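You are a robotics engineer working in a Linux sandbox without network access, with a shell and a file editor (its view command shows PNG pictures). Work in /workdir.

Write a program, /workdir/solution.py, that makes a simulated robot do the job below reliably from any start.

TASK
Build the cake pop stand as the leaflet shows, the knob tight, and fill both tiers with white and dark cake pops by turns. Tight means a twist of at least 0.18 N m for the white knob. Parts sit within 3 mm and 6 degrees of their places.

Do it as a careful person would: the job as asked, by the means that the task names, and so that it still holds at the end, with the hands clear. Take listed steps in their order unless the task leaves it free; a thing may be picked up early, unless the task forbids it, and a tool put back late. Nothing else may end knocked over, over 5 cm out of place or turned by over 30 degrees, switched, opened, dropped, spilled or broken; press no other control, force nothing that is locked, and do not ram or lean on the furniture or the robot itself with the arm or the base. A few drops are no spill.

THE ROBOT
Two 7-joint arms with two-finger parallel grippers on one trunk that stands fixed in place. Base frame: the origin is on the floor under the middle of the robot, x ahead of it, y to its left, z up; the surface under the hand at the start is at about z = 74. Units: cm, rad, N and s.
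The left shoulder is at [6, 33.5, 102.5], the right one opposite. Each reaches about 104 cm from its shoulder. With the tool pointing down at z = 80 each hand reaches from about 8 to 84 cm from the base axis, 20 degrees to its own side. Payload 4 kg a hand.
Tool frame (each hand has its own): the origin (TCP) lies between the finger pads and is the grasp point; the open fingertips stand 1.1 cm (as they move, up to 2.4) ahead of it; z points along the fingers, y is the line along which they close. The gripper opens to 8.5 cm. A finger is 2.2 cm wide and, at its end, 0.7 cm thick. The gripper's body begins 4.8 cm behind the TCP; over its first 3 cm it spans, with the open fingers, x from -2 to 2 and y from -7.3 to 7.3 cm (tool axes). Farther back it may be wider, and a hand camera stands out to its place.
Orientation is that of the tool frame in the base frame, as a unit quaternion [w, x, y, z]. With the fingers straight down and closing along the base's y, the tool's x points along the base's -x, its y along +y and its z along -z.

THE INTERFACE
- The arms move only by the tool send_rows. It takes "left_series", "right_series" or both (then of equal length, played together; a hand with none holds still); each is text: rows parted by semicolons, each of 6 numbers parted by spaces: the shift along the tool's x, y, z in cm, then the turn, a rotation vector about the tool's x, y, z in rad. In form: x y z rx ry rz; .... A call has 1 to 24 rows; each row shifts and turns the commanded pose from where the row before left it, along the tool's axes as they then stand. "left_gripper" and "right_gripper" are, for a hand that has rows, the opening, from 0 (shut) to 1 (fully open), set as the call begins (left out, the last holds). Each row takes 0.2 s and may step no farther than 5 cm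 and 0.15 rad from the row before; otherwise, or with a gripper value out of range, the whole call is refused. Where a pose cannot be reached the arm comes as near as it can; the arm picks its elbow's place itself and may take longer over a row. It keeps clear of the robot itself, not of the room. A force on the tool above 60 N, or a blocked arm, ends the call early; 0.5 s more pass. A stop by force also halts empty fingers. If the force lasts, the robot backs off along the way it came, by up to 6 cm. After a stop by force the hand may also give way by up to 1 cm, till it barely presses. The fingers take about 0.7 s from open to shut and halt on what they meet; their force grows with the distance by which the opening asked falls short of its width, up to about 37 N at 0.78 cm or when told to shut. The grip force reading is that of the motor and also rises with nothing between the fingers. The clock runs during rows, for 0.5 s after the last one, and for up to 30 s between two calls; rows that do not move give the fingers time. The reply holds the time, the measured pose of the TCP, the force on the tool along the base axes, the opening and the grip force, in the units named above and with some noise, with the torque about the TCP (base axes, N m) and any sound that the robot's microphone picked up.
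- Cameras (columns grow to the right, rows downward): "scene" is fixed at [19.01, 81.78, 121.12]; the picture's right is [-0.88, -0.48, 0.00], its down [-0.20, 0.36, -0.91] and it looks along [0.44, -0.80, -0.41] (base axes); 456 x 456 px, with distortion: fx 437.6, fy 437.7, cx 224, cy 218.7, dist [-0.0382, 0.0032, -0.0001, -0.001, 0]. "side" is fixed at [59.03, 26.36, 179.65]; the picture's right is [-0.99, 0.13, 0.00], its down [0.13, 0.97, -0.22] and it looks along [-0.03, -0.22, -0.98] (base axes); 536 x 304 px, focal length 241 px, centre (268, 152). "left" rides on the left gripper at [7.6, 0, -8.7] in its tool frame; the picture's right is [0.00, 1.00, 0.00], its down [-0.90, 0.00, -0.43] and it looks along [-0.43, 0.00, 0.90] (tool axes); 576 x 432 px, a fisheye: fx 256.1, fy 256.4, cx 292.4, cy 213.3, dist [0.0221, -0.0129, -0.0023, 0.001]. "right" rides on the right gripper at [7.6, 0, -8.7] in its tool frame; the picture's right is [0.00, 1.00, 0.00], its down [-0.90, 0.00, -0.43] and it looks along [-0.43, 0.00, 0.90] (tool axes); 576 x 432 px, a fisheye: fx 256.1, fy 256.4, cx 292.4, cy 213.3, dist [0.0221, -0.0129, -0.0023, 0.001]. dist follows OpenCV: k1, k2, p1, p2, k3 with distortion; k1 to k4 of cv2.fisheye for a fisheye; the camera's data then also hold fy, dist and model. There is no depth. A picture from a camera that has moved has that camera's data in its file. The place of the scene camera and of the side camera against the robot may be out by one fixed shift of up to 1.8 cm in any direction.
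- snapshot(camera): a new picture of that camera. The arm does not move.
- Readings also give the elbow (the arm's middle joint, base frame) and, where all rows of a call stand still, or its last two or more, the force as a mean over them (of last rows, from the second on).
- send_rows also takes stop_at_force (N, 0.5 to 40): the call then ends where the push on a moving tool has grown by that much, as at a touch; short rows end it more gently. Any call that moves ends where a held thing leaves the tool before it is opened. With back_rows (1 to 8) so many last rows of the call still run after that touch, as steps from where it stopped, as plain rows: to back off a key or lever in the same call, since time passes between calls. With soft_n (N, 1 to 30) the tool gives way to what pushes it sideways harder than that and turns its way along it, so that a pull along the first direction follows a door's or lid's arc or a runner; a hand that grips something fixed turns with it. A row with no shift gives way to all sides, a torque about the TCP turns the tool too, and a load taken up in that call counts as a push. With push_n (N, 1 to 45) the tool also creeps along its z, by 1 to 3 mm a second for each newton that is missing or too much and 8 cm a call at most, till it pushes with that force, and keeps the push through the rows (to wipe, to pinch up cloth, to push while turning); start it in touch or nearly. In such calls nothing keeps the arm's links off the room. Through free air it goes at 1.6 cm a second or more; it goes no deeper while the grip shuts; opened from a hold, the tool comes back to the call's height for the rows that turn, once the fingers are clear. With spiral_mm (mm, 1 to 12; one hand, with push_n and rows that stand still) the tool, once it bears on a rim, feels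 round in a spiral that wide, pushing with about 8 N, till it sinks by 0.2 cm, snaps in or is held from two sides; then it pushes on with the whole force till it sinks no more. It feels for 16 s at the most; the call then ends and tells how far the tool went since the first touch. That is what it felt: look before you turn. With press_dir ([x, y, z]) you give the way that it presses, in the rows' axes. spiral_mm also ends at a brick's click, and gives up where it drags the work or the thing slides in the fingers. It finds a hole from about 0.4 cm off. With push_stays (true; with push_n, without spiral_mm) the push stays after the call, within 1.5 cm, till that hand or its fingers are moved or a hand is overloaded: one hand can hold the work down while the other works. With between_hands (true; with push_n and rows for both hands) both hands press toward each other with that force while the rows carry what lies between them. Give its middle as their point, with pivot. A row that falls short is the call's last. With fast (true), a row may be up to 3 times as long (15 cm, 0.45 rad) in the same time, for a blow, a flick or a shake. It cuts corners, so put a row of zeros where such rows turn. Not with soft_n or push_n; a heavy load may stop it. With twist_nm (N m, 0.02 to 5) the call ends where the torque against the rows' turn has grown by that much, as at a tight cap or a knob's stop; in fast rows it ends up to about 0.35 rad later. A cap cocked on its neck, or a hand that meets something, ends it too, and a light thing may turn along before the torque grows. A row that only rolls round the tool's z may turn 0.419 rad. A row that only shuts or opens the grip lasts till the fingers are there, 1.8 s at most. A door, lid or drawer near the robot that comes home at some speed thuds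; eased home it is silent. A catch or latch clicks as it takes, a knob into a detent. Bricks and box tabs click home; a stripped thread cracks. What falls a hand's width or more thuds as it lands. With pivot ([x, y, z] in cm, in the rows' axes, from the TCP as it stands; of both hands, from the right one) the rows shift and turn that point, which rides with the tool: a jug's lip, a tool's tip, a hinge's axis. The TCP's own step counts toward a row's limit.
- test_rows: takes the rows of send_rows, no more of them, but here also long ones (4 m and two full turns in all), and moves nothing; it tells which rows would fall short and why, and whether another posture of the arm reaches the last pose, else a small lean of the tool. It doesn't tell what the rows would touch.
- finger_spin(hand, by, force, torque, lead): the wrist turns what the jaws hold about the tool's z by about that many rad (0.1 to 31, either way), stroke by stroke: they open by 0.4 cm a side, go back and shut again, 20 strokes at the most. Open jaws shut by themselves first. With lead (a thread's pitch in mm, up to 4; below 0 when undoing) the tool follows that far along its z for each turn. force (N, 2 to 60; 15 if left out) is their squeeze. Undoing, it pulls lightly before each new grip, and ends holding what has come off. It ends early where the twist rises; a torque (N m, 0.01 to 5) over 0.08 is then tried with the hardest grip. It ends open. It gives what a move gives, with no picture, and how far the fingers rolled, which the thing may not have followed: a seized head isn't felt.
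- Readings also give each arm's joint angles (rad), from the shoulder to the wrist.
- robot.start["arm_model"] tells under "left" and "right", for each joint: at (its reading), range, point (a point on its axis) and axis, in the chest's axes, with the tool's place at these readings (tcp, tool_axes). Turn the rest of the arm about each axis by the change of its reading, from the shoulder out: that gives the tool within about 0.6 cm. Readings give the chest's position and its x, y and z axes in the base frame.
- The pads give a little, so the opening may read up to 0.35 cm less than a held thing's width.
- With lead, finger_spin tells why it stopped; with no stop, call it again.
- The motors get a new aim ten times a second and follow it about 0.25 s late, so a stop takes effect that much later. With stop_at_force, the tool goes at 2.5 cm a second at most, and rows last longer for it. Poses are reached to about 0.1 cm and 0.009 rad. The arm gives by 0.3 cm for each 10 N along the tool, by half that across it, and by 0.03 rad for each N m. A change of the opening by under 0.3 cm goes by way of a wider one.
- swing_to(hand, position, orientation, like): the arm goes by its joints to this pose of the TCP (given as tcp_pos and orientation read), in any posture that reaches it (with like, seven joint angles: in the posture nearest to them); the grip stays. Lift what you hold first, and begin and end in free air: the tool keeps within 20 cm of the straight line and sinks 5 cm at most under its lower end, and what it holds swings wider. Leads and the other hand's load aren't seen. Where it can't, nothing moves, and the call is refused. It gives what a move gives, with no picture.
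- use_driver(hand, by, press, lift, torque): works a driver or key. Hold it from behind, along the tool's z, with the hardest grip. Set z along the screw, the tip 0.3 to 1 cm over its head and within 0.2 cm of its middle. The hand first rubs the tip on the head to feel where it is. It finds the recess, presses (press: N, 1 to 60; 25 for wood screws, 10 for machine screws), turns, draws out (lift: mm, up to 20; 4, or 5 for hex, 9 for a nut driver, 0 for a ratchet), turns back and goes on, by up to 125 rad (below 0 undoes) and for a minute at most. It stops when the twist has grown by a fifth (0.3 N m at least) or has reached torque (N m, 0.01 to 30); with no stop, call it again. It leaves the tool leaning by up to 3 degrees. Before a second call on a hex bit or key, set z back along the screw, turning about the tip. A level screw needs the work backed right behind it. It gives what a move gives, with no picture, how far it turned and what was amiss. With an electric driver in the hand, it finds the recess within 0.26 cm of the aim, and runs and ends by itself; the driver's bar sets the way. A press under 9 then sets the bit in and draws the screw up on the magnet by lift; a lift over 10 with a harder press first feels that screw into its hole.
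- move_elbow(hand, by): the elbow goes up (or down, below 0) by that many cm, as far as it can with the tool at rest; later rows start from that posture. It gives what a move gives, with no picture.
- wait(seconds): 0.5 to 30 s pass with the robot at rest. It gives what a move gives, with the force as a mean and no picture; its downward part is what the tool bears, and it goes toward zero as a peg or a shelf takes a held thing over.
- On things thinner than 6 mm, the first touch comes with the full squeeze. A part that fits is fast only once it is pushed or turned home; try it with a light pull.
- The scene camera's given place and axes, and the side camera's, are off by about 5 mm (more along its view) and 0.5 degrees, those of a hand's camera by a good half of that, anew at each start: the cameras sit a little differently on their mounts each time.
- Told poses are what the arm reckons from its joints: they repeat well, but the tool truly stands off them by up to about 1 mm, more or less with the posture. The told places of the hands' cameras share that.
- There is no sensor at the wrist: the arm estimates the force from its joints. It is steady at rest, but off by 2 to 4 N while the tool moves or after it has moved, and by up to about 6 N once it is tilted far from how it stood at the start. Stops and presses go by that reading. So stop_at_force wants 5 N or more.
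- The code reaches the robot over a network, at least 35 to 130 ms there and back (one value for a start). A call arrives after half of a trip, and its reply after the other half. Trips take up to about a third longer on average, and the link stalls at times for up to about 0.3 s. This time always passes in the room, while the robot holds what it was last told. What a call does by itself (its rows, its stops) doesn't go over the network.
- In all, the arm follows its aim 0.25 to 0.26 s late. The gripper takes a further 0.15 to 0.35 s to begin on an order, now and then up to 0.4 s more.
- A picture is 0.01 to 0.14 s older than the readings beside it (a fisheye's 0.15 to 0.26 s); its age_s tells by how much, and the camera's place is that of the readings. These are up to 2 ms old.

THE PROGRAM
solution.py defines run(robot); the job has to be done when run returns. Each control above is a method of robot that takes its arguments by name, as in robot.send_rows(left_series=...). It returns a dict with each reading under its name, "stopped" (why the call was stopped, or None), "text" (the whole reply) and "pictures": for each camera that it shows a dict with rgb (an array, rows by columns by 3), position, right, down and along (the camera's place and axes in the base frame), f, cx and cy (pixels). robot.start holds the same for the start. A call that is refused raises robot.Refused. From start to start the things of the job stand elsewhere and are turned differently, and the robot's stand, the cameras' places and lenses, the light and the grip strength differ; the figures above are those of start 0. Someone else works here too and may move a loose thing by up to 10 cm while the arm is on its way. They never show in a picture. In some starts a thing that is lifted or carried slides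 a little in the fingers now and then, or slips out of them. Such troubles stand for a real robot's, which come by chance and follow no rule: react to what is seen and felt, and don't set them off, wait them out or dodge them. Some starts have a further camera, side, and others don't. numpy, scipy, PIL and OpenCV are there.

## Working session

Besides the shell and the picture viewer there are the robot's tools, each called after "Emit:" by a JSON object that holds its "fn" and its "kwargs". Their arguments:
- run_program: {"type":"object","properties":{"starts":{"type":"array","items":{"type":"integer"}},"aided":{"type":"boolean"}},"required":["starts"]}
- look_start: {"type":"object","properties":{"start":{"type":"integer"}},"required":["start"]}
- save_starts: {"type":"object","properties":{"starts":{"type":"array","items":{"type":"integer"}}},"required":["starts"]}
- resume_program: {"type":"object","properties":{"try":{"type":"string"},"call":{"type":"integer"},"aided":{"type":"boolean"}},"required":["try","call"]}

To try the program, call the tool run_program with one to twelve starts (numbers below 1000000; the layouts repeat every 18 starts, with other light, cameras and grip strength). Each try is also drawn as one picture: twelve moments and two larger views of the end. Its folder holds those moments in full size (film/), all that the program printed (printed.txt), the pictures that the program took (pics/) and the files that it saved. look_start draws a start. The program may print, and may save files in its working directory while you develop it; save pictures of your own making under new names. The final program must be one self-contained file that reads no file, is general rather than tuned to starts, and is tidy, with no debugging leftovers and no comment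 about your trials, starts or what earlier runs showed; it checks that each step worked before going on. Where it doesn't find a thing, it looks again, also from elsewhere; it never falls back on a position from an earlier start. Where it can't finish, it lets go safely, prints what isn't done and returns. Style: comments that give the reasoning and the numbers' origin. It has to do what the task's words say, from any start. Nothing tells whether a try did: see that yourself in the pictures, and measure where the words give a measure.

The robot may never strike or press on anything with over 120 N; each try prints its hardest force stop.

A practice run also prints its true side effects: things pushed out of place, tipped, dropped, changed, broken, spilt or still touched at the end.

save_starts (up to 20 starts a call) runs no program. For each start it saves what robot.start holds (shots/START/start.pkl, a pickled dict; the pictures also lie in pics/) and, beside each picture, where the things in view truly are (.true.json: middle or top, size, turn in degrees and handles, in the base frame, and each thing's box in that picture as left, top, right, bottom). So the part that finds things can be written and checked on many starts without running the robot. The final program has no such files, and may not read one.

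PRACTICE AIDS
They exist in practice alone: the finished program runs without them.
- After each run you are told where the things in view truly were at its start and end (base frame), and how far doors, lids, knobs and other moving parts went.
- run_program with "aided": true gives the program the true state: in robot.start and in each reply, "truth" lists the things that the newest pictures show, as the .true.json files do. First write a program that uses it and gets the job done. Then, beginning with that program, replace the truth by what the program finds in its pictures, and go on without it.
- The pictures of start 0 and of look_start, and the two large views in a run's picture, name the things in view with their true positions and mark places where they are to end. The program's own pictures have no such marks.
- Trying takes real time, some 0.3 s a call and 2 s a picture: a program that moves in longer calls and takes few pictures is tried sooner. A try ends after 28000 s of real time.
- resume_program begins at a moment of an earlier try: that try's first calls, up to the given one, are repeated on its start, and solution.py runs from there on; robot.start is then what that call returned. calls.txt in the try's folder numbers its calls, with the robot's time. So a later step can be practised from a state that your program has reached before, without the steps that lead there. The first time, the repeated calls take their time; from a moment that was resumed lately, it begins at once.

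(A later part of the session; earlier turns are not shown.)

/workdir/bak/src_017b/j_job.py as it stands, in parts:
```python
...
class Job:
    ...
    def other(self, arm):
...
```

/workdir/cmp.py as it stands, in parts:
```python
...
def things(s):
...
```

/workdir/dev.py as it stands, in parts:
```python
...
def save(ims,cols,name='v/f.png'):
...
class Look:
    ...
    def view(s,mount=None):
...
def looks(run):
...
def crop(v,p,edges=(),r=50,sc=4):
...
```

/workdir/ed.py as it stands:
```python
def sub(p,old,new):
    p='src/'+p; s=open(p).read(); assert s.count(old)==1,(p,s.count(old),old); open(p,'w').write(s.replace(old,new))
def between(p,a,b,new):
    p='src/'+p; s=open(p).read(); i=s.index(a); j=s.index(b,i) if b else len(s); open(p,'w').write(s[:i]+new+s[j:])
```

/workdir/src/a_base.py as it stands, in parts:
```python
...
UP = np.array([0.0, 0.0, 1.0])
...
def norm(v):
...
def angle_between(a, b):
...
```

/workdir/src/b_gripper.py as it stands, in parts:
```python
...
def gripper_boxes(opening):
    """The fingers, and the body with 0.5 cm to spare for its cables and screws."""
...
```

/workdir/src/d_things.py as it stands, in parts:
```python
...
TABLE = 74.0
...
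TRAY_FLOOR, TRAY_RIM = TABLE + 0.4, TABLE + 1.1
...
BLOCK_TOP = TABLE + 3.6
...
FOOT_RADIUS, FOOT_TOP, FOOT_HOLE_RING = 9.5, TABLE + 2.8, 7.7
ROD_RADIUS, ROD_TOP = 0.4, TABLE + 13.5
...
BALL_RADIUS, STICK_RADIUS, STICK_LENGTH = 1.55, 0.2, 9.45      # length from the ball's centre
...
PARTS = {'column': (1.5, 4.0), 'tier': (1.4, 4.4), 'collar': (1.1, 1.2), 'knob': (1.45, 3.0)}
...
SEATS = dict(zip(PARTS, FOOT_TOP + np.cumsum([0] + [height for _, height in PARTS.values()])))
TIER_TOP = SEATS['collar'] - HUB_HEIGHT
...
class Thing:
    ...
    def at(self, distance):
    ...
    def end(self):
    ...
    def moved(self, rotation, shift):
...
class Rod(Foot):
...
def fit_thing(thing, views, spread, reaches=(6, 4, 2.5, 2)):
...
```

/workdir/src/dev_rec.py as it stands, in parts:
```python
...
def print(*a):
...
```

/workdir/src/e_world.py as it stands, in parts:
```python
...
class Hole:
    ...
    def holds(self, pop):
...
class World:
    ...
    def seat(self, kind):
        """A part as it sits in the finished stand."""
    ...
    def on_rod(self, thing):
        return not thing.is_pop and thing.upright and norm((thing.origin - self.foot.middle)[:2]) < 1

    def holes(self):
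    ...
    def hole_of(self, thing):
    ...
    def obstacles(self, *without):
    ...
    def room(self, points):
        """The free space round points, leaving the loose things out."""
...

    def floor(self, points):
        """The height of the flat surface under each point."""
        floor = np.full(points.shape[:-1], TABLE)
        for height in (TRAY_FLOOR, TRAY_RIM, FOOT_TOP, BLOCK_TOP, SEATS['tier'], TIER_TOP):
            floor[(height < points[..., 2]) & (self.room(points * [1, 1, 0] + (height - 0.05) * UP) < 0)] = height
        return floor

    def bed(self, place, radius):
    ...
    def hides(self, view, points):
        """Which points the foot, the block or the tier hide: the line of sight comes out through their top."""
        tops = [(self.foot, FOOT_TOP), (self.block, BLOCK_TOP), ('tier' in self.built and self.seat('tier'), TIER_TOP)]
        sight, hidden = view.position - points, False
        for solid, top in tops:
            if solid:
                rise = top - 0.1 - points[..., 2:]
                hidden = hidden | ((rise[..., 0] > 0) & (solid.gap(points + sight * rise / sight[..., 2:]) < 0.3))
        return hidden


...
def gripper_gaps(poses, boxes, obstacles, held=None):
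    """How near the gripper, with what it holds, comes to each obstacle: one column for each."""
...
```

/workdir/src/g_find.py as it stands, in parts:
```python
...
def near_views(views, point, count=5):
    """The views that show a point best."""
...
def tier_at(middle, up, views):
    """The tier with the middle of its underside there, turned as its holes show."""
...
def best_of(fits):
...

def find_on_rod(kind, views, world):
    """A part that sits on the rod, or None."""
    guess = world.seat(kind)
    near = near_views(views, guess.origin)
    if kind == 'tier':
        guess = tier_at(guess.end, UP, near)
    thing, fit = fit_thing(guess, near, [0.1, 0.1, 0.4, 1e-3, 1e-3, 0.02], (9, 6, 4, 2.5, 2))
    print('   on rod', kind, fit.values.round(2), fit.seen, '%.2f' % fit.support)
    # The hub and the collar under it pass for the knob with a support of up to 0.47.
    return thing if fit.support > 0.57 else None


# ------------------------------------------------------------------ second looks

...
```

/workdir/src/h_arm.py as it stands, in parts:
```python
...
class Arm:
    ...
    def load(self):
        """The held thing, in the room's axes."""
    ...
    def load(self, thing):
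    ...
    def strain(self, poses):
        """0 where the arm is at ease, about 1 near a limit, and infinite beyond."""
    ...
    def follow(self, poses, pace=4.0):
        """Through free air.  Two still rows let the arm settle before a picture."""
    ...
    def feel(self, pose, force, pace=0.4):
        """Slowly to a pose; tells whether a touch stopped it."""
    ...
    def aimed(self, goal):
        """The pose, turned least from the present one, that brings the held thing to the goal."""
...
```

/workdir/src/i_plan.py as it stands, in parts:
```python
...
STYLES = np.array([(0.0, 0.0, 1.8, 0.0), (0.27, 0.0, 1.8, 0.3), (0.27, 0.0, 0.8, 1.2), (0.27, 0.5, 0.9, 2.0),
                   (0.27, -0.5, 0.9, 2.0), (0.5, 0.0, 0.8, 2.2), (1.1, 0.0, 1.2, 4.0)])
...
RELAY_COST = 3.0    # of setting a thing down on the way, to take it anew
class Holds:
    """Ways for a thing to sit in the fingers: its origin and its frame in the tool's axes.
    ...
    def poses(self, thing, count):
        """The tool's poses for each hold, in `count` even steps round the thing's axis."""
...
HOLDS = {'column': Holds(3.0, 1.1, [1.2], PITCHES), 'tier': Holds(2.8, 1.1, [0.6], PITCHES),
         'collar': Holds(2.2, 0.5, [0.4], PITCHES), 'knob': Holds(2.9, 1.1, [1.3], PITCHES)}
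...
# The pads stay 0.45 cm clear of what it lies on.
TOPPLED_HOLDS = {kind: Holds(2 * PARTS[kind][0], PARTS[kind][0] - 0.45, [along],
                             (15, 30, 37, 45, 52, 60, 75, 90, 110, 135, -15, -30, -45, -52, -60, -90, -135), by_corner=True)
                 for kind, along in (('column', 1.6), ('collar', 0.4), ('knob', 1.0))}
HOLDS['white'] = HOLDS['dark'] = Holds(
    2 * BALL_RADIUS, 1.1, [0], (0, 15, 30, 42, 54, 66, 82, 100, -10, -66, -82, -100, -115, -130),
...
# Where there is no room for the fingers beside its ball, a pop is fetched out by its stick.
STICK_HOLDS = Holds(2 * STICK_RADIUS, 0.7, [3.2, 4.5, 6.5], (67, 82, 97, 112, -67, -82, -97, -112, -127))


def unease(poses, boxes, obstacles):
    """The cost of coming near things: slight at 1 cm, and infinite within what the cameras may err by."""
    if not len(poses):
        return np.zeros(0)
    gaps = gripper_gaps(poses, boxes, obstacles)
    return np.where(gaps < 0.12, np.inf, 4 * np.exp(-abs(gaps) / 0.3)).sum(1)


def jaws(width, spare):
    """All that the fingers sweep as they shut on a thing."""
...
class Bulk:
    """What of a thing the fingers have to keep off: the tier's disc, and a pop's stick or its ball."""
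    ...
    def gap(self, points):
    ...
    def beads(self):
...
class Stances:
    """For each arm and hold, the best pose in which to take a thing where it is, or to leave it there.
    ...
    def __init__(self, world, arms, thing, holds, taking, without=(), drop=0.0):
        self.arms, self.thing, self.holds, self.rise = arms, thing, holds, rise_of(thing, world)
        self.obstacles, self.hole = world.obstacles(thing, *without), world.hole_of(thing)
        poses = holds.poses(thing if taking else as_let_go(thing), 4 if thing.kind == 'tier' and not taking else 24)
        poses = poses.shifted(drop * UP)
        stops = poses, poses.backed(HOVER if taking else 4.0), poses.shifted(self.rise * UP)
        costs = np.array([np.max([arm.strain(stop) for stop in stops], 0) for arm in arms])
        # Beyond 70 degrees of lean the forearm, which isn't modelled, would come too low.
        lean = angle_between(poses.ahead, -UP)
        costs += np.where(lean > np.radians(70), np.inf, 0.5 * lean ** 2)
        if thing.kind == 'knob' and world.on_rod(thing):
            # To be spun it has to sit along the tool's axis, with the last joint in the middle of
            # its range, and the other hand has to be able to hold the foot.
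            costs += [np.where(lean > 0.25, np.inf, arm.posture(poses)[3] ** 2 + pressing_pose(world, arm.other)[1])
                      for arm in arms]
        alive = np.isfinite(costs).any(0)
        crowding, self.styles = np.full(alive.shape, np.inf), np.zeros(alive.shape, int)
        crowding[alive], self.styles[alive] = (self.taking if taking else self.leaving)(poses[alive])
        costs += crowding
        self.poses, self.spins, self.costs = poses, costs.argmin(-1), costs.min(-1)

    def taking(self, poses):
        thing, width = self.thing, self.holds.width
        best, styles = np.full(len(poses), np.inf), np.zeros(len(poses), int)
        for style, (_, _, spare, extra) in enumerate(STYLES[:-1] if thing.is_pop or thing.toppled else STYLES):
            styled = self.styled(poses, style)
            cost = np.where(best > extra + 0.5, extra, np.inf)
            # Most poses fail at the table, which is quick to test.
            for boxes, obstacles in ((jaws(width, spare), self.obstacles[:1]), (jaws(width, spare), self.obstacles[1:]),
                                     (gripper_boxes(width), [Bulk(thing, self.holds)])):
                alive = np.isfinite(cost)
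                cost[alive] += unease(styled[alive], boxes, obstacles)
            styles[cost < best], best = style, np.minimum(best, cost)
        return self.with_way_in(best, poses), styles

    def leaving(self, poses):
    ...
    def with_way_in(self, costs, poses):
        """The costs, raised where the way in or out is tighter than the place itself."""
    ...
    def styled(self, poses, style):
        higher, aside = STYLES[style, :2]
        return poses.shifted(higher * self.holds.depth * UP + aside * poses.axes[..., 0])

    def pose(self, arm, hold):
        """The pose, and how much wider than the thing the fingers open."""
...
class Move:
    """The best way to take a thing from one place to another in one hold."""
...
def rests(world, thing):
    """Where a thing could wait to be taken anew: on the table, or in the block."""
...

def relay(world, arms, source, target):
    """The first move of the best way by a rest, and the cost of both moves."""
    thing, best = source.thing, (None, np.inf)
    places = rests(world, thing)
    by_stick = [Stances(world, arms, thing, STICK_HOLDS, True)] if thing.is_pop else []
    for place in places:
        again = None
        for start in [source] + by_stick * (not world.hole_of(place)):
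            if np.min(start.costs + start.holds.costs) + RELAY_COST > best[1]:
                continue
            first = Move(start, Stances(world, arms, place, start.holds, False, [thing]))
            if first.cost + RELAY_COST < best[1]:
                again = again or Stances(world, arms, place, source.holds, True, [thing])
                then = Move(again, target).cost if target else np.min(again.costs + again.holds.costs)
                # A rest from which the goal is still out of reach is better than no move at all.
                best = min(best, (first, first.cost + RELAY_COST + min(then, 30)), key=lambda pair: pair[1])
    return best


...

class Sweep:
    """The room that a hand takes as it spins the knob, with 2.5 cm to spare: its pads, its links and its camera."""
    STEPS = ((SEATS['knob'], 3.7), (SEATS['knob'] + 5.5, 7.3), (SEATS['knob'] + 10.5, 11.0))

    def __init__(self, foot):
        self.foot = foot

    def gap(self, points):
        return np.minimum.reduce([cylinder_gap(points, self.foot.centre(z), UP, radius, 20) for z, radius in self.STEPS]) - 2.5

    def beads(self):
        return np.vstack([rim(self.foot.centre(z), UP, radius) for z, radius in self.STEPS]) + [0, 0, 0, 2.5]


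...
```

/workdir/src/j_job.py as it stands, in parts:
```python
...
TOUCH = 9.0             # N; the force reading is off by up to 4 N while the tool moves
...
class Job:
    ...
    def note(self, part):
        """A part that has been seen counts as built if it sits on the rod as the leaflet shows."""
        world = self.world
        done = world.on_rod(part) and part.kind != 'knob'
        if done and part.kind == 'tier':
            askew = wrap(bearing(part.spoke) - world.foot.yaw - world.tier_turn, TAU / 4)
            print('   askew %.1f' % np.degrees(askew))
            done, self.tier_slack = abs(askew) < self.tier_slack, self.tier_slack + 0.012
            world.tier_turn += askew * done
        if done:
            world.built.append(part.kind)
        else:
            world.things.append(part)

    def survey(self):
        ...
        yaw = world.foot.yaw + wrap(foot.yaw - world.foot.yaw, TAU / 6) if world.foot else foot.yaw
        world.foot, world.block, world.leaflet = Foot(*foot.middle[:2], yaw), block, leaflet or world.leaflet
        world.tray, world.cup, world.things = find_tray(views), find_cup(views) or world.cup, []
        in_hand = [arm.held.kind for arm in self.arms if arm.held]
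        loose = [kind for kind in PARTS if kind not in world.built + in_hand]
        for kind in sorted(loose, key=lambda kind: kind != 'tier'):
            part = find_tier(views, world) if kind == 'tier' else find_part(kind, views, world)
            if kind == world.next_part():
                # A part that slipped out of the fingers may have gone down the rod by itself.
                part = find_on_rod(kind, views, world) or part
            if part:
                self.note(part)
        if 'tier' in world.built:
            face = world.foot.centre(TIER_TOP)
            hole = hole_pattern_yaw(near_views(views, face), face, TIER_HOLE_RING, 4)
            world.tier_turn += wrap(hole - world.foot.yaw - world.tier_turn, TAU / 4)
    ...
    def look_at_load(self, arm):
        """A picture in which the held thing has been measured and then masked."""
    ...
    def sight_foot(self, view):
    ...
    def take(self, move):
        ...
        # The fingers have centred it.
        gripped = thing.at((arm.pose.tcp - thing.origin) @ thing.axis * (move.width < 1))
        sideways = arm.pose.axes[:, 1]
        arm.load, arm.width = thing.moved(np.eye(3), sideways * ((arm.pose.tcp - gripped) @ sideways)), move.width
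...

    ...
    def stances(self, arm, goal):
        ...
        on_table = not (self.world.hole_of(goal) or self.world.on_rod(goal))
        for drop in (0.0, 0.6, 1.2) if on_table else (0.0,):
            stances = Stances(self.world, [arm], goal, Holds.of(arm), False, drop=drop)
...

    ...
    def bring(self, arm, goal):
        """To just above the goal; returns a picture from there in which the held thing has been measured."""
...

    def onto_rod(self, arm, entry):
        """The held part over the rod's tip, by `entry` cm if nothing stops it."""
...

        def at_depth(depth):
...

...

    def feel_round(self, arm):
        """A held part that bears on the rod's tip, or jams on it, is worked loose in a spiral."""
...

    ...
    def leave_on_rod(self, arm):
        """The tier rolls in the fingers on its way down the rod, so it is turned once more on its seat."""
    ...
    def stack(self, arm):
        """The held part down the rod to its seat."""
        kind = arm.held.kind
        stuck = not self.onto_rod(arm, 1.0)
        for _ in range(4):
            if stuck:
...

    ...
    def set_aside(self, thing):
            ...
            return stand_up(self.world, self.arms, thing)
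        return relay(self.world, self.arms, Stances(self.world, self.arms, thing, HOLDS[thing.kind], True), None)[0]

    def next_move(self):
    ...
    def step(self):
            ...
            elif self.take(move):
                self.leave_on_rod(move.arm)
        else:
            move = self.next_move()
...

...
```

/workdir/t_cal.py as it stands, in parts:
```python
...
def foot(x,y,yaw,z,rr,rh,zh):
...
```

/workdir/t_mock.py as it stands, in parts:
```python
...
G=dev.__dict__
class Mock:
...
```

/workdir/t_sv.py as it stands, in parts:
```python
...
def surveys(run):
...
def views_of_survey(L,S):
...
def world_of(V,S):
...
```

```bash
cd /workdir; export OMP_NUM_THREADS=1; cat > t_see.py <<'EOF'
from dev import *
ims=[]
for a in sys.argv[1:]:
    run,p=a.split('@'); p=np.array(p.split(','),float); L=looks(run)[-12:]
    V=[l.view() for l in L]; N=near_views(V,p,8)
    N=[N[0],max(N,key=lambda v:norm((v.position-p)[:2]))]
    ims+=[crop(v,p,(),75,2) for v in N]
save(ims,4)
EOF
python3 t_see.py 020_start88@50.8,14.8,74.6 020_start91@68.3,16.6,78.2 020_start92@64.4,16.3,81.9 020_start93@76,-19,75.4 020_start94@64.6,15.6,88.7 020_start96@64,16,76.6
```

```text
(no output)
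```

View /workdir/v/f.png

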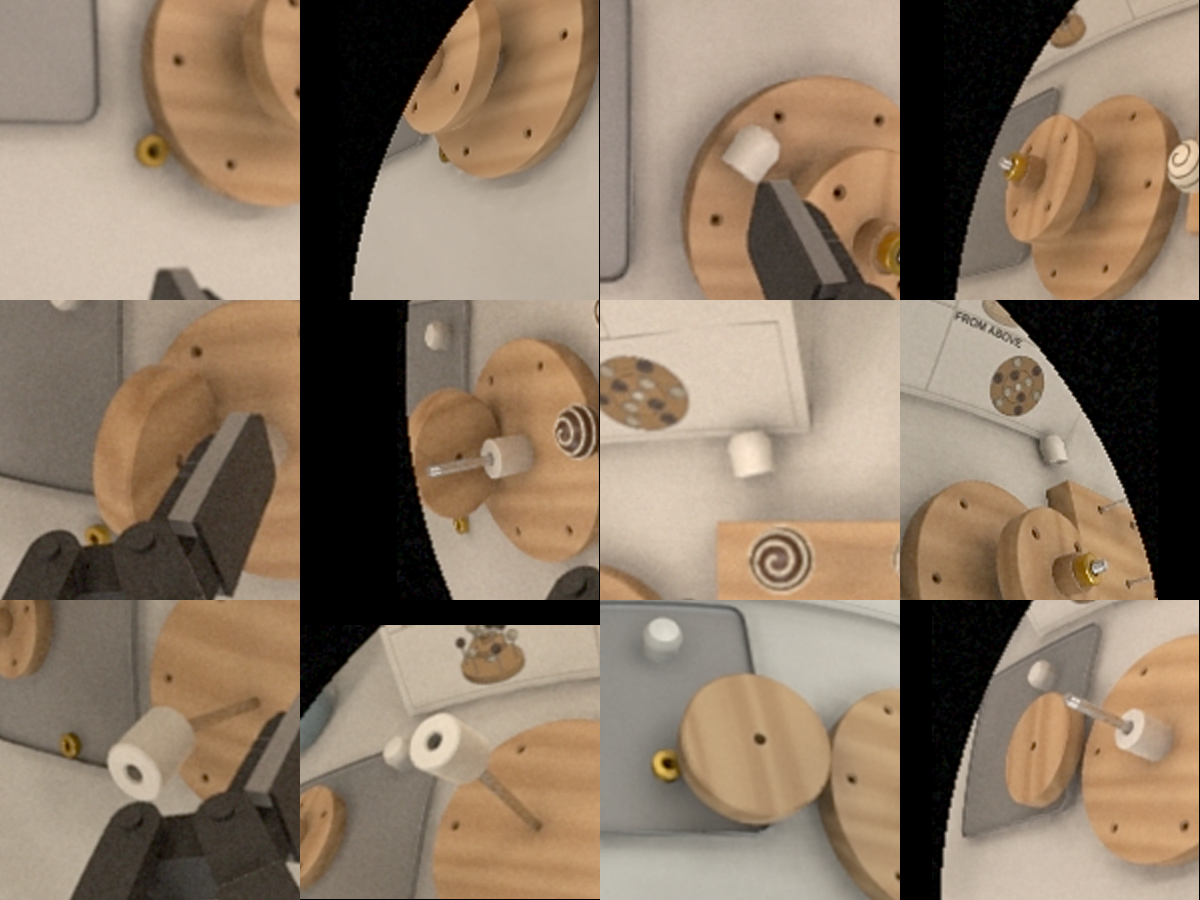

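```bash
cd /workdir; grep -l "has left" runs/*/dev.txt | while read f; do echo $f $(grep -h "has left" $f | cut -c1-70); done; for n in 88 91 93; do echo == $n; grep -v "   \(held\|slab\|hidden\|resight\|opening\|touch\|stick\|hole\|sink\|lying\|slid\)" runs/020_start$n/dev.txt | tac | sed '/DEV let go/q' | tac | head -n 14 | cut -c1-170; done; for n in 92; do echo == $n; grep "tier" runs/020_start$n/dev.txt | tail -n 8 | cut -c1-170; done
```

```text
runs/015_start61/dev.txt 455/116 Trouble: the dark cake pop has left the left hand.
runs/017_start70/dev.txt 121/37 Trouble: the brass collar has left the left hand.
runs/019_start79/dev.txt 55/17 Trouble: the white column has left the left hand.
runs/019_start83/dev.txt 92/26 Trouble: the brass collar has left the left hand. 160/45 Trouble: the white knob has left the left hand.
runs/019_start86/dev.txt 123/31 Trouble: the white knob has left the left hand.
runs/020_start89/dev.txt 311/94 Trouble: the brass collar has left the left hand.
runs/020_start98/dev.txt 131/43 Trouble: the upper tier has left the left hand.
== 88
197/58  Trouble: DEV let go of the collar at [48. 19. 91.].
225/70     part collar [50.83 14.82 74.6 ] [ 0. -0. -1.] 132 0.84 [50.84 14.8  74.69] [ 0.06 -0.15 -0.99] 0.84
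225/70     on rod collar [ 0.04  0.08  0.44  0.   -0.    0.  ] 210 0.10
225/70     part knob [67.62 24.98 75.9 ] [ 0.  0. -1.] 190 0.87 [67.65 25.03 75.82] [ 0.    0.05 -1.  ] 0.88
225/70     part knob [ 70.22 -30.28  79.05] [ 0.75 -0.66 -0.  ] 251 0.26 [ 70.33 -30.19  78.91] [ 0.8  -0.6  -0.08] 0.28
225/70     part knob [83.55 -1.17 84.65] [0.76 0.65 0.  ] 194 0.44 [83.54 -1.16 84.71] [0.76 0.65 0.01] 0.43
225/70     part knob [82.75  5.61 84.65] [-0.99  0.13 -0.  ] 178 0.49 [82.76  5.36 84.62] [-1.    0.04 -0.08] 0.52
225/70     survey [56.56  5.9  -0.01] 45 ['column', 'tier'] col kno whi:b whi whi whi whi:b dar dar dar:b dar:b dar:b
225/70  dark [69.3 -3.3 75.6] -> [ 55.3 -19.4  84. ] right pitch 66 yaw 0 style 1 cost 4.2
249/75  dark [62.4 -9.  84. ] -> [ 55.6 -12.5  84. ] right pitch 0 yaw 0 style 0 cost 0.0
300/92     part collar [50.82 14.83 74.6 ] [ 0. -0. -1.] 132 0.86 [50.82 14.81 74.62] [ 0.03 -0.16 -0.99] 0.91
300/92     on rod collar [ 0.04  0.03  0.59  0.   -0.    0.  ] 210 0.12
300/92     part knob [67.61 24.99 75.9 ] [ 0.  0. -1.] 190 0.86 [67.66 25.03 75.81] [ 0.02  0.04 -1.  ] 0.86
300/92     part knob [ 70.05 -30.52  79.05] [ 1.    0.01 -0.  ] 276 0.25 [ 70.18 -30.66  79.64] [ 1.    0.02 -0.09] 0.19
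== 91
213/67  Trouble: DEV let go of the knob at [64. 11. 89.].
241/79     part knob [68.22 16.49 78.25] [-0.78  0.63 -0.  ] 216 0.75 [68.24 16.49 78.33] [-0.77  0.63 -0.06] 0.77
241/79     part knob [88.79 10.78 84.65] [ 0.76 -0.65 -0.  ] 155 0.53 [88.79 10.76 84.62] [ 0.78 -0.63 -0.02] 0.52
241/79     part knob [88.6   4.02 84.65] [ 0.38  0.93 -0.  ] 168 0.45 [88.41  3.99 84.67] [ 0.46  0.89 -0.04] 0.46
241/79     part knob [86.56 19.8  82.25] [ 0.13  0.99 -0.  ] 155 0.47 [86.71 19.85 82.29] [ 0.04  0.99 -0.12] 0.45
241/79     on rod knob [-0.01  0.04 -0.07  0.    0.    0.  ] 188 0.34
241/79     survey [63.49 10.67 -0.04] 42 ['column', 'tier', 'collar'] kno whi:b whi:b whi:b whi whi dar dar:b dar:b dar:b dar:b
241/79  dark [67.3 -4.2 84. ] -> [ 60.4 -14.5  84. ] right pitch -10 yaw -0 style 0 cost 0.1
291/96     part knob [68.21 16.49 78.25] [-0.8  0.6  0. ] 216 0.78 [68.23 16.48 78.38] [-0.79  0.62 -0.04] 0.80
291/96     part knob [88.82 10.73 84.65] [ 0.78 -0.63 -0.  ] 155 0.50 [88.82 10.69 84.47] [ 0.79 -0.61  0.01] 0.51
291/96     part knob [88.55  4.17 84.65] [-0.43 -0.9   0.  ] 144 0.48 [88.56  4.22 84.75] [-0.43 -0.9   0.04] 0.45
291/96     part knob [86.53 19.75 82.3 ] [ 0. -0. -1.] 142 0.45 [86.51 19.67 82.58] [ 0.03 -0.07 -1.  ] 0.39
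291/96     on rod knob [ 0.03  0.03 -0.08  0.   -0.   -0.  ] 188 0.34
291/96     survey [63.5  10.69 -0.04] 42 ['column', 'tier', 'collar'] kno whi:b whi:b whi:b whi whi dar dar:b dar:b dar:b dar:b
== 93
315/101 Trouble: DEV let go of the knob at [69. 14. 87.].
343/113    part knob [ 75.82 -18.95  75.45] [-0.99 -0.17  0.  ] 263 0.74 [ 75.79 -18.96  75.47] [-0.98 -0.17  0.03] 0.74
343/113    part knob [39.59 56.43 75.45] [-0.03  1.    0.  ] 141 0.49 [39.52 56.42 75.39] [-0.01  0.98  0.17] 0.55
343/113    part knob [41.79 56.48 75.5 ] [-0.  0. -1.] 177 0.43 [41.67 56.41 75.6 ] [-0.08  0.03 -1.  ] 0.47
343/113    part knob [62.64 -5.37 84.65] [ 1.    0.05 -0.  ] 139 0.36 [62.5  -5.34 84.38] [ 0.97  0.22 -0.06] 0.37
343/113    on rod knob [-0.06  0.01 -0.7   0.    0.    0.  ] 142 0.51
343/113    survey [59.   -5.73 -0.03] 46 ['column', 'tier', 'collar'] kno whi:b whi:b whi whi whi dar dar:b dar:b dar:b dar:b
343/113 white [ 50.4 -19.9  75.6] -> [40.7  5.5 75.6] right pitch 82 yaw 0 style 1 cost 4.1
355/116    loose? [0.02 0.02 0.01 0.  ] [0.24 0.22 0.07 0.06] 1 0.17 0.06
360/117 dark [ 62.5 -19.   84. ] -> [ 55.4 -36.5  84. ] right pitch 0 yaw 0 style 0 cost 0.1
414/123 Trouble: the stick does not go into the hole in the block.
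441/135    part knob [ 75.82 -18.96  75.45] [-0.99 -0.12  0.  ] 263 0.76 [ 75.79 -18.96  75.5 ] [-0.99 -0.15  0.03] 0.77
441/135    part knob [82.95 -3.59 84.65] [ 0.33  0.94 -0.  ] 251 0.48 [83.   -3.78 84.61] [ 0.43  0.88 -0.21] 0.56
441/135    part knob [93.14 20.26 75.45] [ 0.72 -0.69 -0.  ] 263 0.37 [92.78 20.04 75.44] [ 0.78 -0.62 -0.04] 0.37
== 92
194/63     on rod tier [-0.16 -0.01 -0.06 -0.    0.    0.  ] 451 0.15
222/75     tier [ 32.25 -54.    76.  ] [ 32.63 -53.96  78.64] 216 0.18
222/75     tilted tier [ 32.09 -52.74  78.66] [-0.   -0.01 -1.  ] 216 0.25
222/75     on rod tier [-0.05 -0.02 -0.1   0.    0.   -0.  ] 425 0.21
250/87     tier [87.5 49.  76. ] [87.37 48.92 78.29] 313 0.15
250/87     tilted tier [88.33 50.03 87.73] [ 0.08  0.   -1.  ] 108 0.25
250/87     on rod tier [ 0.06  0.05  0.04  0.   -0.    0.01] 482 0.13
251/87  Not done: the upper tier, the brass collar, the white knob, a dark cake pop in the foot, a white cake pop in the foot, a dark cake pop in the foot, a white cake p
```

```bash
cd /workdir; export OMP_NUM_THREADS=1; sed -n 140,340p src/d_things.py
```

```text
            face_shows = (view.position - centre) @ outward > 0
            edge = circle(centre, self.axis, radius, 24, *cue)
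            # Between a face and the wall brass looks all alike, but white differs by its shade.
            edges.append(edge.only(edge.facing(view) != face_shows if brass else edge.facing(view) | face_shows))
            # The knob is closed at its top.  A steep view goes right through the short collar,
            # and between the pads its face is as dark as its bore.
            dark_bore = not (steep or held) if brass else self.kind == 'column' or distance > 1
            edges.append(circle(centre, self.axis, BORE_RADIUS, 12, LIGHT, -1).only(face_shows and dark_bore))
        for start, stop, radius in stretches:
            sides = flanks(self.at(start), self.at(stop), radius, view, 2 + int(2.5 * (stop - start)), *cue)
            edges += [side.only(not steep) for side in sides]
        return edges

    def tier_edges(self, view):
        face = self.at(HUB_HEIGHT)
        edges = wood_rim(lambda *cue: circle(face, self.axis, TIER_RADIUS, 48, *cue), view)
        edges += [hole_edge(hole, -self.axis) for hole in self.holes()]
        return edges + [circle(self.origin, self.axis, BORE_RADIUS, 12, LIGHT, -1)]

    def ball_edges(self, view):
        cue = (WARM, 0) if self.kind == 'white' else (SOLID, -1)
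        return [ball_outline(self.origin, BALL_RADIUS, view, 48, *cue)]

    def stick_edges(self, view):
        edges = flanks(self.at(2.2), self.at(STICK_LENGTH - 0.4), STICK_RADIUS, view, 14, LIGHT, 1)
        for edge in edges:
            edge.only(~over_balls(edge.points, self.origin, view))
        return edges

    def tip_edges(self, view):
        """The last of the stick.  It is white, but near the wood it lies in the shade of its own ball."""
        end = circle(self.end, self.axis, STICK_RADIUS, 16, NOT_WOOD, 1)
        return [end.only(end.facing(view)), *flanks(self.at(STICK_LENGTH - 2.5), self.at(STICK_LENGTH - 0.2),
                                                    STICK_RADIUS, view, 6, NOT_WOOD, 1)]


def over_balls(points, centres, view):
    """Which points show within the outline of one of these balls, whose swirl would mislead."""
    sights = np.reshape(centres, (-1, 3)) - view.position
    return np.any(unit(points - view.position) @ unit(sights).T > np.cos(1.2 * BALL_RADIUS / norm(sights)), -1)


def wood_rim(make, view):
    """The top edge of a wooden thing: against the table, or against its own darker wall."""
    far, near = make(WARM, 1), make(LIGHT, 1)
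    return [far.only(~far.facing(view)), near.only(near.facing(view))]


def hole_edge(hole, up=UP):
    # A hole is countersunk; its dark part shows 0.33 cm in radius, just under the surface.
    return circle(hole - 0.09 * up, up, 0.33, 12, LIGHT, -1)


class Slab:
    """Something flat on the table: its middle (x, y) and its turn about the vertical."""

    def __init__(self, x, y, yaw):
        self.values = np.array([x, y, yaw], float)
        self.middle, self.yaw = np.array([x, y, 0.0]), yaw
        self.axes = turn(UP * yaw)

    def centre(self, z):
        return at_height(self.middle, z)

    def point(self, xy, z):
        return self.middle + np.asarray(xy, float) @ self.axes[:, :2].T + z * UP

    def local(self, points):
        return ((points - self.middle) @ self.axes)[..., :2]

    def box_gap(self, points, half, top):
        x, y = np.moveaxis(abs(self.local(points)) - half, -1, 0)
        return beyond(x, y, points[..., 2] - top)

    def border(self, half, z):
        corners = self.point(half * np.array([[1, 1], [1, -1], [-1, -1], [-1, 1], [1, 1]]), z)
        return beads([np.linspace(a, b, 20, endpoint=False) for a, b in zip(corners, corners[1:])])

    def sides(self, half, z, channel, sign):
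        edges = []
        for out in np.array([[1, 0], [0, 1], [-1, 0], [0, -1]]):
            along = out[::-1] * (half - 1.5)
            edges.append(line(self.point(out * half - along, z), self.point(out * half + along, z),
                              self.axes[:, :2] @ out, 16, channel, sign))
        return edges


class Foot(Slab):
    def holes(self):
        return self.point(FOOT_HOLE_RING * heading(np.pi / 2 + np.arange(6) * TAU / 6)[:, :2], FOOT_TOP)

    def gap(self, points):
        return cylinder_gap(points, self.centre(FOOT_TOP), -UP, FOOT_RADIUS, 20)

    def beads(self):
        return rim(self.centre(FOOT_TOP), UP, FOOT_RADIUS)

    def outline(self, view):
        edges = wood_rim(lambda *cue: circle(self.centre(FOOT_TOP), UP, FOOT_RADIUS, 48, *cue), view)
        return edges + [hole_edge(hole) for hole in self.holes()]


class Rod(Foot):
    def gap(self, points):
        return cylinder_gap(points, self.centre(ROD_TOP), -UP, ROD_RADIUS, 20)

    def beads(self):
        return beads([self.centre(z) for z in np.linspace(FOOT_TOP, ROD_TOP - 0.25, 14)], ROD_RADIUS)


class Block(Slab):
    def holes(self):
        return self.point(BLOCK_HOLES, BLOCK_TOP)

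    def gap(self, points):
        return self.box_gap(points, BLOCK_HALF, BLOCK_TOP)

    def beads(self):
        return self.border(BLOCK_HALF, BLOCK_TOP)

    def outline(self, view):
        edges = [edge for i in range(4)
                 for edge in wood_rim(lambda *cue: self.sides(BLOCK_HALF, BLOCK_TOP, *cue)[i], view)]
        return edges + [hole_edge(hole) for hole in self.holes()]


class Tray(Slab):
    def gap(self, points):
        hollow = np.minimum(-self.box_gap(points, TRAY_HALF - 0.5, 1000), points[..., 2] - TRAY_FLOOR)
        return np.maximum(self.box_gap(points, TRAY_HALF, TRAY_RIM), hollow)

    def beads(self):
        return np.vstack([self.border(TRAY_HALF - inset, TRAY_RIM) for inset in (0, 0.5)])

    def outline(self, view):
        return [edge.only(~edge.facing(view)) for edge in self.sides(TRAY_HALF, TRAY_RIM, LIGHT, -1)]


class Leaflet(Slab):
    """An A3 card that leans back by 30 degrees; the middle is that of its lower edge."""
    HALF_WIDTH, HEIGHT, LEAN = 21.0, 30.5, np.pi / 6

    def __init__(self, x, y, yaw):
        super().__init__(x, y, yaw)
        self.card = self.axes @ turn([0, self.LEAN, 0])     # x: into the card, y: left, z: up the card

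    def printed(self, left, up):
        return self.middle + TABLE * UP + self.card @ [0, left, up]

    def gap(self, points):
        """The card counts as solid from its face back, and as 0.5 cm larger than it is."""
        into, left, up = np.moveaxis((points - self.printed(0, 0)) @ self.card, -1, 0)
        return beyond(-into, abs(left) - self.HALF_WIDTH, up - self.HEIGHT) - 0.5

    def beads(self):
        return beads([self.printed(side * self.HALF_WIDTH, up) for side in (1, -1) for up in range(31)], 0.5)

    def outline(self, view):
        # The view from above is a brown disc; the stand beside it ends in a flatter arc.
        disc = circle(self.printed(-10.1, 5.1), self.card[:, 0], 3.4, 24, WARM, 1)
        arc = circle(self.printed(10.0, 5.6), self.card[:, 0], 3.9, 36, WARM, 1)
        return [disc, arc.only(arc.outward @ self.card[:, 2] < -0.7)]


class Cup(Slab):
    """It stands at the edge of the pictures, so it counts as 0.5 cm wider than it is."""

    def gap(self, points):
        return cylinder_gap(points, self.centre(CUP_TOP), -UP, CUP_RADIUS + 0.5, 20)

    def beads(self):
        return rim(self.centre(CUP_TOP), UP, CUP_RADIUS + 0.5)

    def outline(self, view):
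        top = circle(self.centre(CUP_TOP), UP, CUP_RADIUS, 36, WARM, -1)
        sides = flanks(self.centre(TABLE + 4), self.centre(CUP_TOP - 1), CUP_RADIUS - 0.2, view, 10, WARM, -1)
        return [top.only(~top.facing(view)), *sides]


class Bench:
    """The table, the wall behind it, and the next table to the right with other people's things."""

    def gap(self, points):
        return np.minimum.reduce([points[..., 2] - TABLE, 98 - points[..., 0],
                                  beyond(points[..., 1] + 60, points[..., 2] - (TABLE + 25))])

    def beads(self):
        return beads([])


def fit_slab(slab, views, spread=(0.5, 0.5, 0.04), reaches=(6, 4, 2.5, 2)):
    fit = Fit(views, lambda values, view: type(slab)(*values).outline(view), slab.values, spread, reaches)
    return type(slab)(*fit.values), fit


def fit_thing(thing, views, spread, reaches=(6, 4, 2.5, 2)):
    fit = Fit(views, lambda values, view: thing.nudged(values).outline(view), np.zeros(6), spread, reaches)
    return thing.nudged(fit.values), fit
```

```bash
cd /workdir; export OMP_NUM_THREADS=1; cat > t_stuck.py <<'EOF'
from t_mock import *
import builtins; P=builtins.print; G['print']=lambda *a:0
r=Mock(); r.bad=set(); r.width={}; j=r.job=Job(r)
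def world(run,i=-1): 
    j.world=looks(run)[i].world; return j.world
if __name__=='__main__':
  for run,kind in (('020_start88','collar'),('020_start91','knob'),('020_start93','knob'),('020_start97','tier')):
    w=world(run); t=next(t for t in w.things if t.kind==kind); H=TOPPLED_HOLDS[kind] if t.toppled else HOLDS[kind]
    S=Stances(w,j.arms,t,H,True)
    P(run,t.at(t.length/2),t.axis,[(round(float(o.gap(t.beads()[:,:3]).min()),2),type(o).__name__) for o in S.obstacles if o.gap(t.beads()[:,:3]).min()<3]); P(S.costs.round(1))
    if not t.toppled: P(' target',Stances(w,j.arms,w.seat(kind),H,False,[t]).costs.round(1))
    # best gaps
    ps=H.poses(t,24); ok=(angle_between(ps.ahead,-UP)<1.22)&np.isfinite(np.minimum(*[a.strain(ps) for a in j.arms])); q=ps[ok]
    for st in range(len(STYLES)-1):
        g=gripper_gaps(S.styled(q,st),jaws(H.width,STYLES[st,2]),S.obstacles); i=g.min(1).argmax(); P('  style',st,'best gap %.2f'%g[i].min(),type(S.obstacles[g[i].argmin()]).__name__,q[i].ahead,end=';')
    P()
EOF
python3 t_stuck.py
```

```text
020_start88 [50.85 14.84 74.6 ] [-0. -0. -1.] [(-0.0, 'Bench'), (0.04, 'Foot'), (2.99, 'Tray')]
[[inf inf inf inf inf inf inf inf inf]
 [inf inf inf inf inf inf inf inf inf]]
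 target [[1.1 1.4 1.8 2.  2.7 1.3 1.8 2.2 3. ]
 [1.1 1.4 1.8 2.  2.8 1.3 1.8 2.1 2.8]]
  style 0 best gap 0.03 Bench [ 0.13 -0.22 -0.97];  style 1 best gap 0.05 Foot [ 0.13 -0.22 -0.97];  style 2 best gap 0.02 Foot [-0. -0. -1.];  style 3 best gap 0.43 Bench [-0. -0. -1.];  style 4 best gap 0.04 Bench [ 0.13 -0.22 -0.97];  style 5 best gap 0.02 Foot [-0. -0. -1.];
020_start91 [68.26 16.49 78.25] [-0.77  0.64  0.  ] [(2.84, 'Bench'), (0.04, 'Foot'), (2.0, 'Thing')]
[[inf inf inf inf inf inf inf inf inf inf inf inf inf inf inf inf inf]
 [inf inf inf inf inf inf inf inf inf inf inf inf inf inf inf inf inf]]
  style 0 best gap -0.54 Foot [-0.03 -0.58 -0.81];  style 1 best gap -0.38 Thing [ 0.32 -0.72 -0.61];  style 2 best gap -0.28 Foot [-0.03 -0.58 -0.81];  style 3 best gap -0.30 Thing [ 0.32 -0.72 -0.61];  style 4 best gap -0.14 Foot [-0.03 -0.58 -0.81];  style 5 best gap -0.28 Foot [-0.03 -0.58 -0.81];
020_start93 [ 75.84 -18.97  75.45] [-0.99 -0.17 -0.  ] [(0.04, 'Bench'), (2.69, 'Block'), (-0.75, 'Leaflet')]
[[inf inf inf inf inf inf inf inf inf inf inf inf inf inf inf inf inf]
 [inf inf inf inf inf inf inf inf inf inf inf inf inf inf inf inf inf]]
  style 0 best gap -1.01 Leaflet [ 0.42 -0.41 -0.81];  style 1 best gap -0.88 Leaflet [ 0.42 -0.41 -0.81];  style 2 best gap -0.83 Leaflet [ 0.42 -0.41 -0.81];  style 3 best gap -0.68 Bench [ 0.42 -0.41 -0.81];  style 4 best gap -0.89 Leaflet [ 0.38 -0.18 -0.91];  style 5 best gap -0.72 Leaflet [ 0.42 -0.41 -0.81];
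020_start97 [63.65 21.27 83.1 ] [ 0. -0. -1.] [(0.1, 'Thing'), (0.97, 'Rod')]
[[inf inf inf inf inf inf inf inf inf]
 [inf inf inf inf inf inf inf inf inf]]
 target [[0.1 0.2 0.3 0.6 1.2 0.2 0.3 0.8 1.9]
 [inf inf inf inf inf inf 0.3 inf inf]]
  style 0 best gap -1.37 Rod [ 0.19  0.85 -0.5 ];  style 1 best gap -1.33 Rod [ 0.06  0.25 -0.97];  style 2 best gap -1.33 Rod [ 0.06  0.25 -0.97];  style 3 best gap -0.97 Rod [ 0. -0. -1.];  style 4 best gap -0.97 Rod [ 0. -0. -1.];  style 5 best gap -1.15 Rod [ 0.73  0.46 -0.5 ];
```

```bash
cd /workdir; export OMP_NUM_THREADS=1; cat > /tmp/e1.py <<'EOF'
from ed import *
sub('i_plan.py','''TOPPLED_HOLDS = {kind: Holds(2 * PARTS[kind][0], PARTS[kind][0] - 0.45, [along],
                             (15, 30, 37, 45, 52, 60, 75, 90, 110, 135, -15, -30, -45, -52, -60, -90, -135), by_corner=True)
                 for kind, along in (('column', 1.6), ('collar', 0.4), ('knob', 1.0))}
''','''SLANTS = (15, 30, 37, 45, 52, 60, 75, 90, 110, 135, -15, -30, -45, -52, -60, -90, -135)
TOPPLED_HOLDS = {kind: Holds(2 * PARTS[kind][0], PARTS[kind][0] - 0.45, [along], SLANTS, by_corner=True)
                 for kind, along in (('column', 1.6), ('collar', 0.4), ('knob', 1.0))}
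''')
sub('i_plan.py','''STICK_HOLDS = Holds(2 * STICK_RADIUS, 0.7, [3.2, 4.5, 6.5], (67, 82, 97, 112, -67, -82, -97, -112, -127))
''','''STICK_HOLDS = Holds(2 * STICK_RADIUS, 0.7, [3.2, 4.5, 6.5], (67, 82, 97, 112, -67, -82, -97, -112, -127))


def makeshift_holds(thing):
    """Holds that only serve to fetch a thing out of a corner: a toppled part by its two ends, or near either."""
    if not thing.toppled:
        return [STICK_HOLDS] * thing.is_pop
    return [Holds(thing.length, thing.radius + 0.5, [thing.length / 2], [0], (90, -90)),
            Holds(2 * thing.radius, thing.radius - 0.45, np.array([0.1, 0.7, 0.9]) * thing.length,
                  (45, 68, 90, 112, 135, -45, -68, -90, -112, -135), by_corner=True)]
''')
sub('i_plan.py','''        for style, (_, _, spare, extra) in enumerate(STYLES[:-1] if thing.is_pop or thing.toppled else STYLES):
            styled = self.styled(poses, style)
            cost = np.where(best > extra + 0.5, extra, np.inf)
            # Most poses fail at the table, which is quick to test.
            for boxes, obstacles in ((jaws(width, spare), self.obstacles[:1]), (jaws(width, spare), self.obstacles[1:]),
                                     (gripper_boxes(width), [Bulk(thing, self.holds)])):
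                alive = np.isfinite(cost)
                cost[alive] += unease(styled[alive], boxes, obstacles)
            styles[cost < best], best = style, np.minimum(best, cost)
        return self.with_way_in(best, poses), styles
''','''        # Most poses fail at the table, which is quick to test.  A rod that goes through the thing may be between the jaws.
        table, *others = self.obstacles
        through = [other for other in others if isinstance(other, Rod) and other.gap(thing.end) < 0.5]
        others = [other for other in others if other not in through]
        for style, (_, _, spare, extra) in enumerate(STYLES[:-1] if thing.is_pop or thing.toppled else STYLES):
            styled = self.styled(poses, style)
            cost = np.where(best > extra + 0.5, extra, np.inf)
            for boxes, obstacles in ((jaws(width, spare), [table]), (jaws(width, spare), others),
                                     (gripper_boxes(width), [Bulk(thing, self.holds)] + through)):
                alive = np.isfinite(cost)
                cost[alive] += unease(styled[alive], boxes, obstacles)
            styles[cost < best], best = style, np.minimum(best, cost)
        return self.with_way_in(best, self.styled(poses, styles)), styles
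''')
sub('i_plan.py','''        higher, aside = STYLES[style, :2]
''','''        higher, aside = STYLES[style].T[:2, ..., None]
''')
between('i_plan.py','def relay(','class Sweep:','''def relay(world, arms, source, targets):
    """The first move of the best way by a rest, and the cost of both moves."""
    thing, best = source.thing, (None, np.inf)
    makeshifts = [Stances(world, arms, thing, holds, True) for holds in makeshift_holds(thing)]
    for place in rests(world, thing):
        again = None
        for start in [source] + makeshifts * (not place.upright):
            if start.least + RELAY_COST > best[1]:
                continue
            first = Move(start, Stances(world, arms, place, start.holds, False, [thing]))
            if first.cost + RELAY_COST < best[1]:
                again = again or Stances(world, arms, place, source.holds, True, [thing])
                then = min((Move(again, target).cost for target in targets), default=again.least)
                # A rest from which the goal is still out of reach is better than no move at all.
                best = min(best, (first, first.cost + RELAY_COST + min(then, 30)), key=lambda pair: pair[1])
    return best


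def first_move(world, arms, things, targets):
    """The next move toward getting one of the things to one of the targets, or None."""
    targets = [target for target in targets if np.isfinite(target.least)]
    if not targets:
        return None
    sources = [Stances(world, arms, thing, targets[0].holds, True) for thing in things]
    moves = [Move(source, target) for source in sources for target in targets]
    # Pops that lie about fit few holes directly, so they go first where they do.
    best = min(moves, key=lambda move: move.cost + RELAY_COST * bool(world.hole_of(move.thing)))
    if best.cost < 7:       # dearer than that, two easy moves may be safer
        return best
    options = [(move, move.cost) for move in moves] + [relay(world, arms, source, targets) for source in sources]
    best, cost = min(options, key=lambda pair: pair[1])
    return best if np.isfinite(cost) else None


def stand_up(world, arms, part):
    """The next move toward standing a toppled part on the table, or None."""
    # The collar is lower than the pads are wide, and can't tip from a short drop.
    drop = 1.0 if part.kind == 'collar' else 0.0
    return first_move(world, arms, [part], [Stances(world, arms, place, TOPPLED_HOLDS[part.kind], False, [part], drop)
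                                            for place in rests(world, part) if place.upright])


def plan(world, arms, things, goal):
    """The next move toward getting one of the things to the goal, or None."""
    if things[0].toppled:
        return stand_up(world, arms, things[0])
    parts = [thing for thing in things if not thing.is_pop]
    return first_move(world, arms, things, [Stances(world, arms, goal, HOLDS[goal.kind], False, parts)])


''')
sub('i_plan.py','''        self.poses, self.spins, self.costs = poses, costs.argmin(-1), costs.min(-1)
''','''        self.poses, self.spins, self.costs = poses, costs.argmin(-1), costs.min(-1)
        self.least = np.min(self.costs + holds.costs)
''')
sub('j_job.py','''True), None)[0]''','''True), [])[0]''')
sub('e_world.py','''        return not thing.is_pop and thing.upright and norm((thing.origin - self.foot.middle)[:2]) < 1
''','''        """Whether a part has the rod in its bore, or rests on its tip."""
        return not thing.is_pop and thing.axis[2] < -0.9 and Rod(*self.foot.values).gap(thing.end) < 0.4
''')
sub('e_world.py','''        floor = np.full(points.shape[:-1], TABLE)
        for height in (TRAY_FLOOR, TRAY_RIM, FOOT_TOP, BLOCK_TOP, SEATS['tier'], TIER_TOP):
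            floor[(height < points[..., 2]) & (self.room(points * [1, 1, 0] + (height - 0.05) * UP) < 0)] = height
        return floor
''','''        floor = np.full(points.shape[:-1], TABLE)
        for solid, top in [(self.tray, TRAY_FLOOR), (self.tray, TRAY_RIM)] * bool(self.tray) + self.wooden_tops():
            floor[(top < points[..., 2]) & (solid.gap(points * [1, 1, 0] + (top - 0.05) * UP) < 0)] = top
        return floor
''')
sub('e_world.py','''    def floor(self, points):''','''    def wooden_tops(self):
        """The foot, the block and the built tier, each with the height of its face."""
        tops = [(self.foot, FOOT_TOP), (self.block, BLOCK_TOP), ('tier' in self.built and self.seat('tier'), TIER_TOP)]
        return [(solid, top) for solid, top in tops if solid]

    def floor(self, points):''')
between('e_world.py','''        tops = [(self.foot, FOOT_TOP), (self.block, BLOCK_TOP), ('tier' in self.built and self.seat('tier'), TIER_TOP)]
        sight,''','''        return hidden''','''        sight, hidden = view.position - points, False
        for solid, top in self.wooden_tops():
            rise = top - 0.1 - points[..., 2:]
            hidden = hidden | ((rise[..., 0] > 0) & (solid.gap(points + sight * rise / sight[..., 2:]) < 0.3))
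''')
between('g_find.py','def find_on_rod(','# ------------------------------------------------------------------ second looks','''def find_on_rod(kind, views, world, stuck=False):
    """A part that sits on its seat, or else one that has stuck cocked on its way there; or None."""
    seat = world.seat(kind)
    near, fits = near_views(views, seat.origin), []
    spread = [0.4, 0.4, 0.4, 0.15, 0.15, 0.05] if stuck else [0.1, 0.1, 0.4, 1e-3, 1e-3, 0.02]
    for height in np.arange(ROD_TOP, SEATS[kind], -0.8) if stuck else [SEATS[kind]]:
        guess = seat.moved(np.eye(3), (height - SEATS[kind]) * UP)
        fits.append(fit_thing(tier_at(guess.end, UP, near) if kind == 'tier' else guess, near, spread, (9, 6, 4, 2.5, 2)))
    thing, fit = best_of(fits)
    print('   on rod', kind, thing.end, thing.axis, fit.seen, '%.2f' % fit.support)
    # The hub and the collar under it pass for the knob with a support of up to 0.51.
    return thing if fit.support > 0.57 and world.on_rod(thing) else None


''')
sub('j_job.py','''                # A part that slipped out of the fingers may have gone down the rod by itself.
                part = find_on_rod(kind, views, world) or part
''','''                # A part that slipped out of the fingers may have fallen onto the rod.
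                part = find_on_rod(kind, views, world) or part or find_on_rod(kind, views, world, stuck=True)
''')
sub('j_job.py','''        done = world.on_rod(part) and part.kind != 'knob'
''','''        done = world.on_rod(part) and part.end[2] < SEATS[part.kind] + 0.5 and part.kind != 'knob'
''')
sub('j_job.py','''        gripped = thing.at((arm.pose.tcp - thing.origin) @ thing.axis * (move.width < 1))
''','''        gripped = thing.at((arm.pose.tcp - thing.origin) @ thing.axis * (move.width < 1) if thing.is_pop else thing.length / 2)
''')
sub('j_job.py','''(0.0, 0.6, 1.2) if on_table''','''(0.0, 0.6, 1.2, 1.8) if on_table''')
between('j_job.py','    def onto_rod(self','    def feel_round(','''    def at_depth(self, arm, depth):
        """The pose that holds a part plumb, so far down the rod."""
        kind = arm.held.kind
        return arm.aimed(self.world.seat(kind).moved(np.eye(3), (ROD_TOP - depth - SEATS[kind]) * UP))

    def onto_rod(self, arm, entry):
        """The held part over the rod's tip, by `entry` cm if nothing stops it."""
        self.sight_foot(self.bring(arm, self.world.seat(arm.held.kind)))
        arm.follow([self.at_depth(arm, -0.8)], 0.5)
        self.sight_foot(self.look_at_load(arm))
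        arm.follow([self.at_depth(arm, -0.4)], 0.5)
        touched = arm.feel(self.at_depth(arm, entry + 0.1), TOUCH, 0.2)
        print('   entry %.2f' % (ROD_TOP - arm.load.end[2]), touched, arm.force)
        return not touched

''')
sub('j_job.py','''        stuck = not self.onto_rod(arm, 1.0)
''','''        if self.world.on_rod(arm.load):
            stuck = arm.feel(self.at_depth(arm, ROD_TOP - arm.load.end[2] - 0.1), 20, 0.2)
        else:
            stuck = not self.onto_rod(arm, 1.0)
''')
sub('j_job.py','''                self.leave_on_rod(move.arm)
        else:''','''                self.stack(move.arm)
        else:''')
EOF
PYTHONPATH=. python3 /tmp/e1.py; cat > /tmp/t.py <<'EOF'
import sys; sys.path.insert(0,'/workdir')
from t_stuck import *
for run in ('020_start88','020_start91','020_start93'):
    w=world(run); t0=time.time(); m=j.next_move(); P(run,m and (m.thing.kind,m.goal.origin,m.goal.axis,m.arm.side,m.width,m.dbg,round(m.cost,1)),time.time()-t0)
w=world('020_start97'); t=next(filter(w.on_rod,w.things)); P(Stances(w,j.arms,t,HOLDS['tier'],True).costs.round(1))
from t_sv import *
for run,kinds in (('020_start94',['column']),('020_start96',['tier']),('020_start92',['tier']),('020_start93',['knob']),('020_start91',['knob']),('020_start88',['collar']),('019_start83',['knob'])):
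    L,SS=surveys(run); S=SS[-1]; V=views_of_survey(L,S); W=world_of(V,S); G['print']=P; t0=time.time()
    for k in kinds: find_on_rod(k,V,W,True)
    P(run,time.time()-t0)
EOF
python3 /tmp/t.py
```

```text
020_start88 ('collar', array([56.59,  5.9 , 86.4 ]), array([-0., -0., -1.]), 'right', 2.2, (array([0., 0., 1.]), np.int64(3)), np.float64(5.0)) 0.26788926124572754
020_start91 None 6.502343416213989
020_start93 None 2.021369218826294
[[1.  1.7 2.7 3.2 3.1 1.7 2.7 3.4 3.4]
 [inf inf 3.3 3.3 3.6 inf 2.7 3.2 3.3]]
   on rod column [65.09 15.84 86.73] [ 0.27  0.13 -0.96] 255 0.93
020_start94 2.004256248474121
   on rod tier [61.43  0.43 82.79] [-0.32 -0.03 -0.95] 434 0.17
020_start96 1.5359747409820557
   on rod tier [64.29 11.09 87.15] [ 0.03  0.09 -1.  ] 369 0.26
020_start92 2.3398191928863525
   on rod knob [59.15 -5.7  86.41] [-0.06  0.01 -1.  ] 143 0.52
020_start93 0.1988515853881836
   on rod knob [63.02 10.92 87.61] [ 0.07  0.13 -0.99] 150 0.35
020_start91 0.25572824478149414
   on rod collar [56.63  6.15 85.95] [ 0.05  0.07 -1.  ] 124 0.19
020_start88 0.38233184814453125
   on rod knob [63.06 10.88 85.85] [-0.07 -0.03 -1.  ] 181 0.40
019_start83 0.2633192539215088
```

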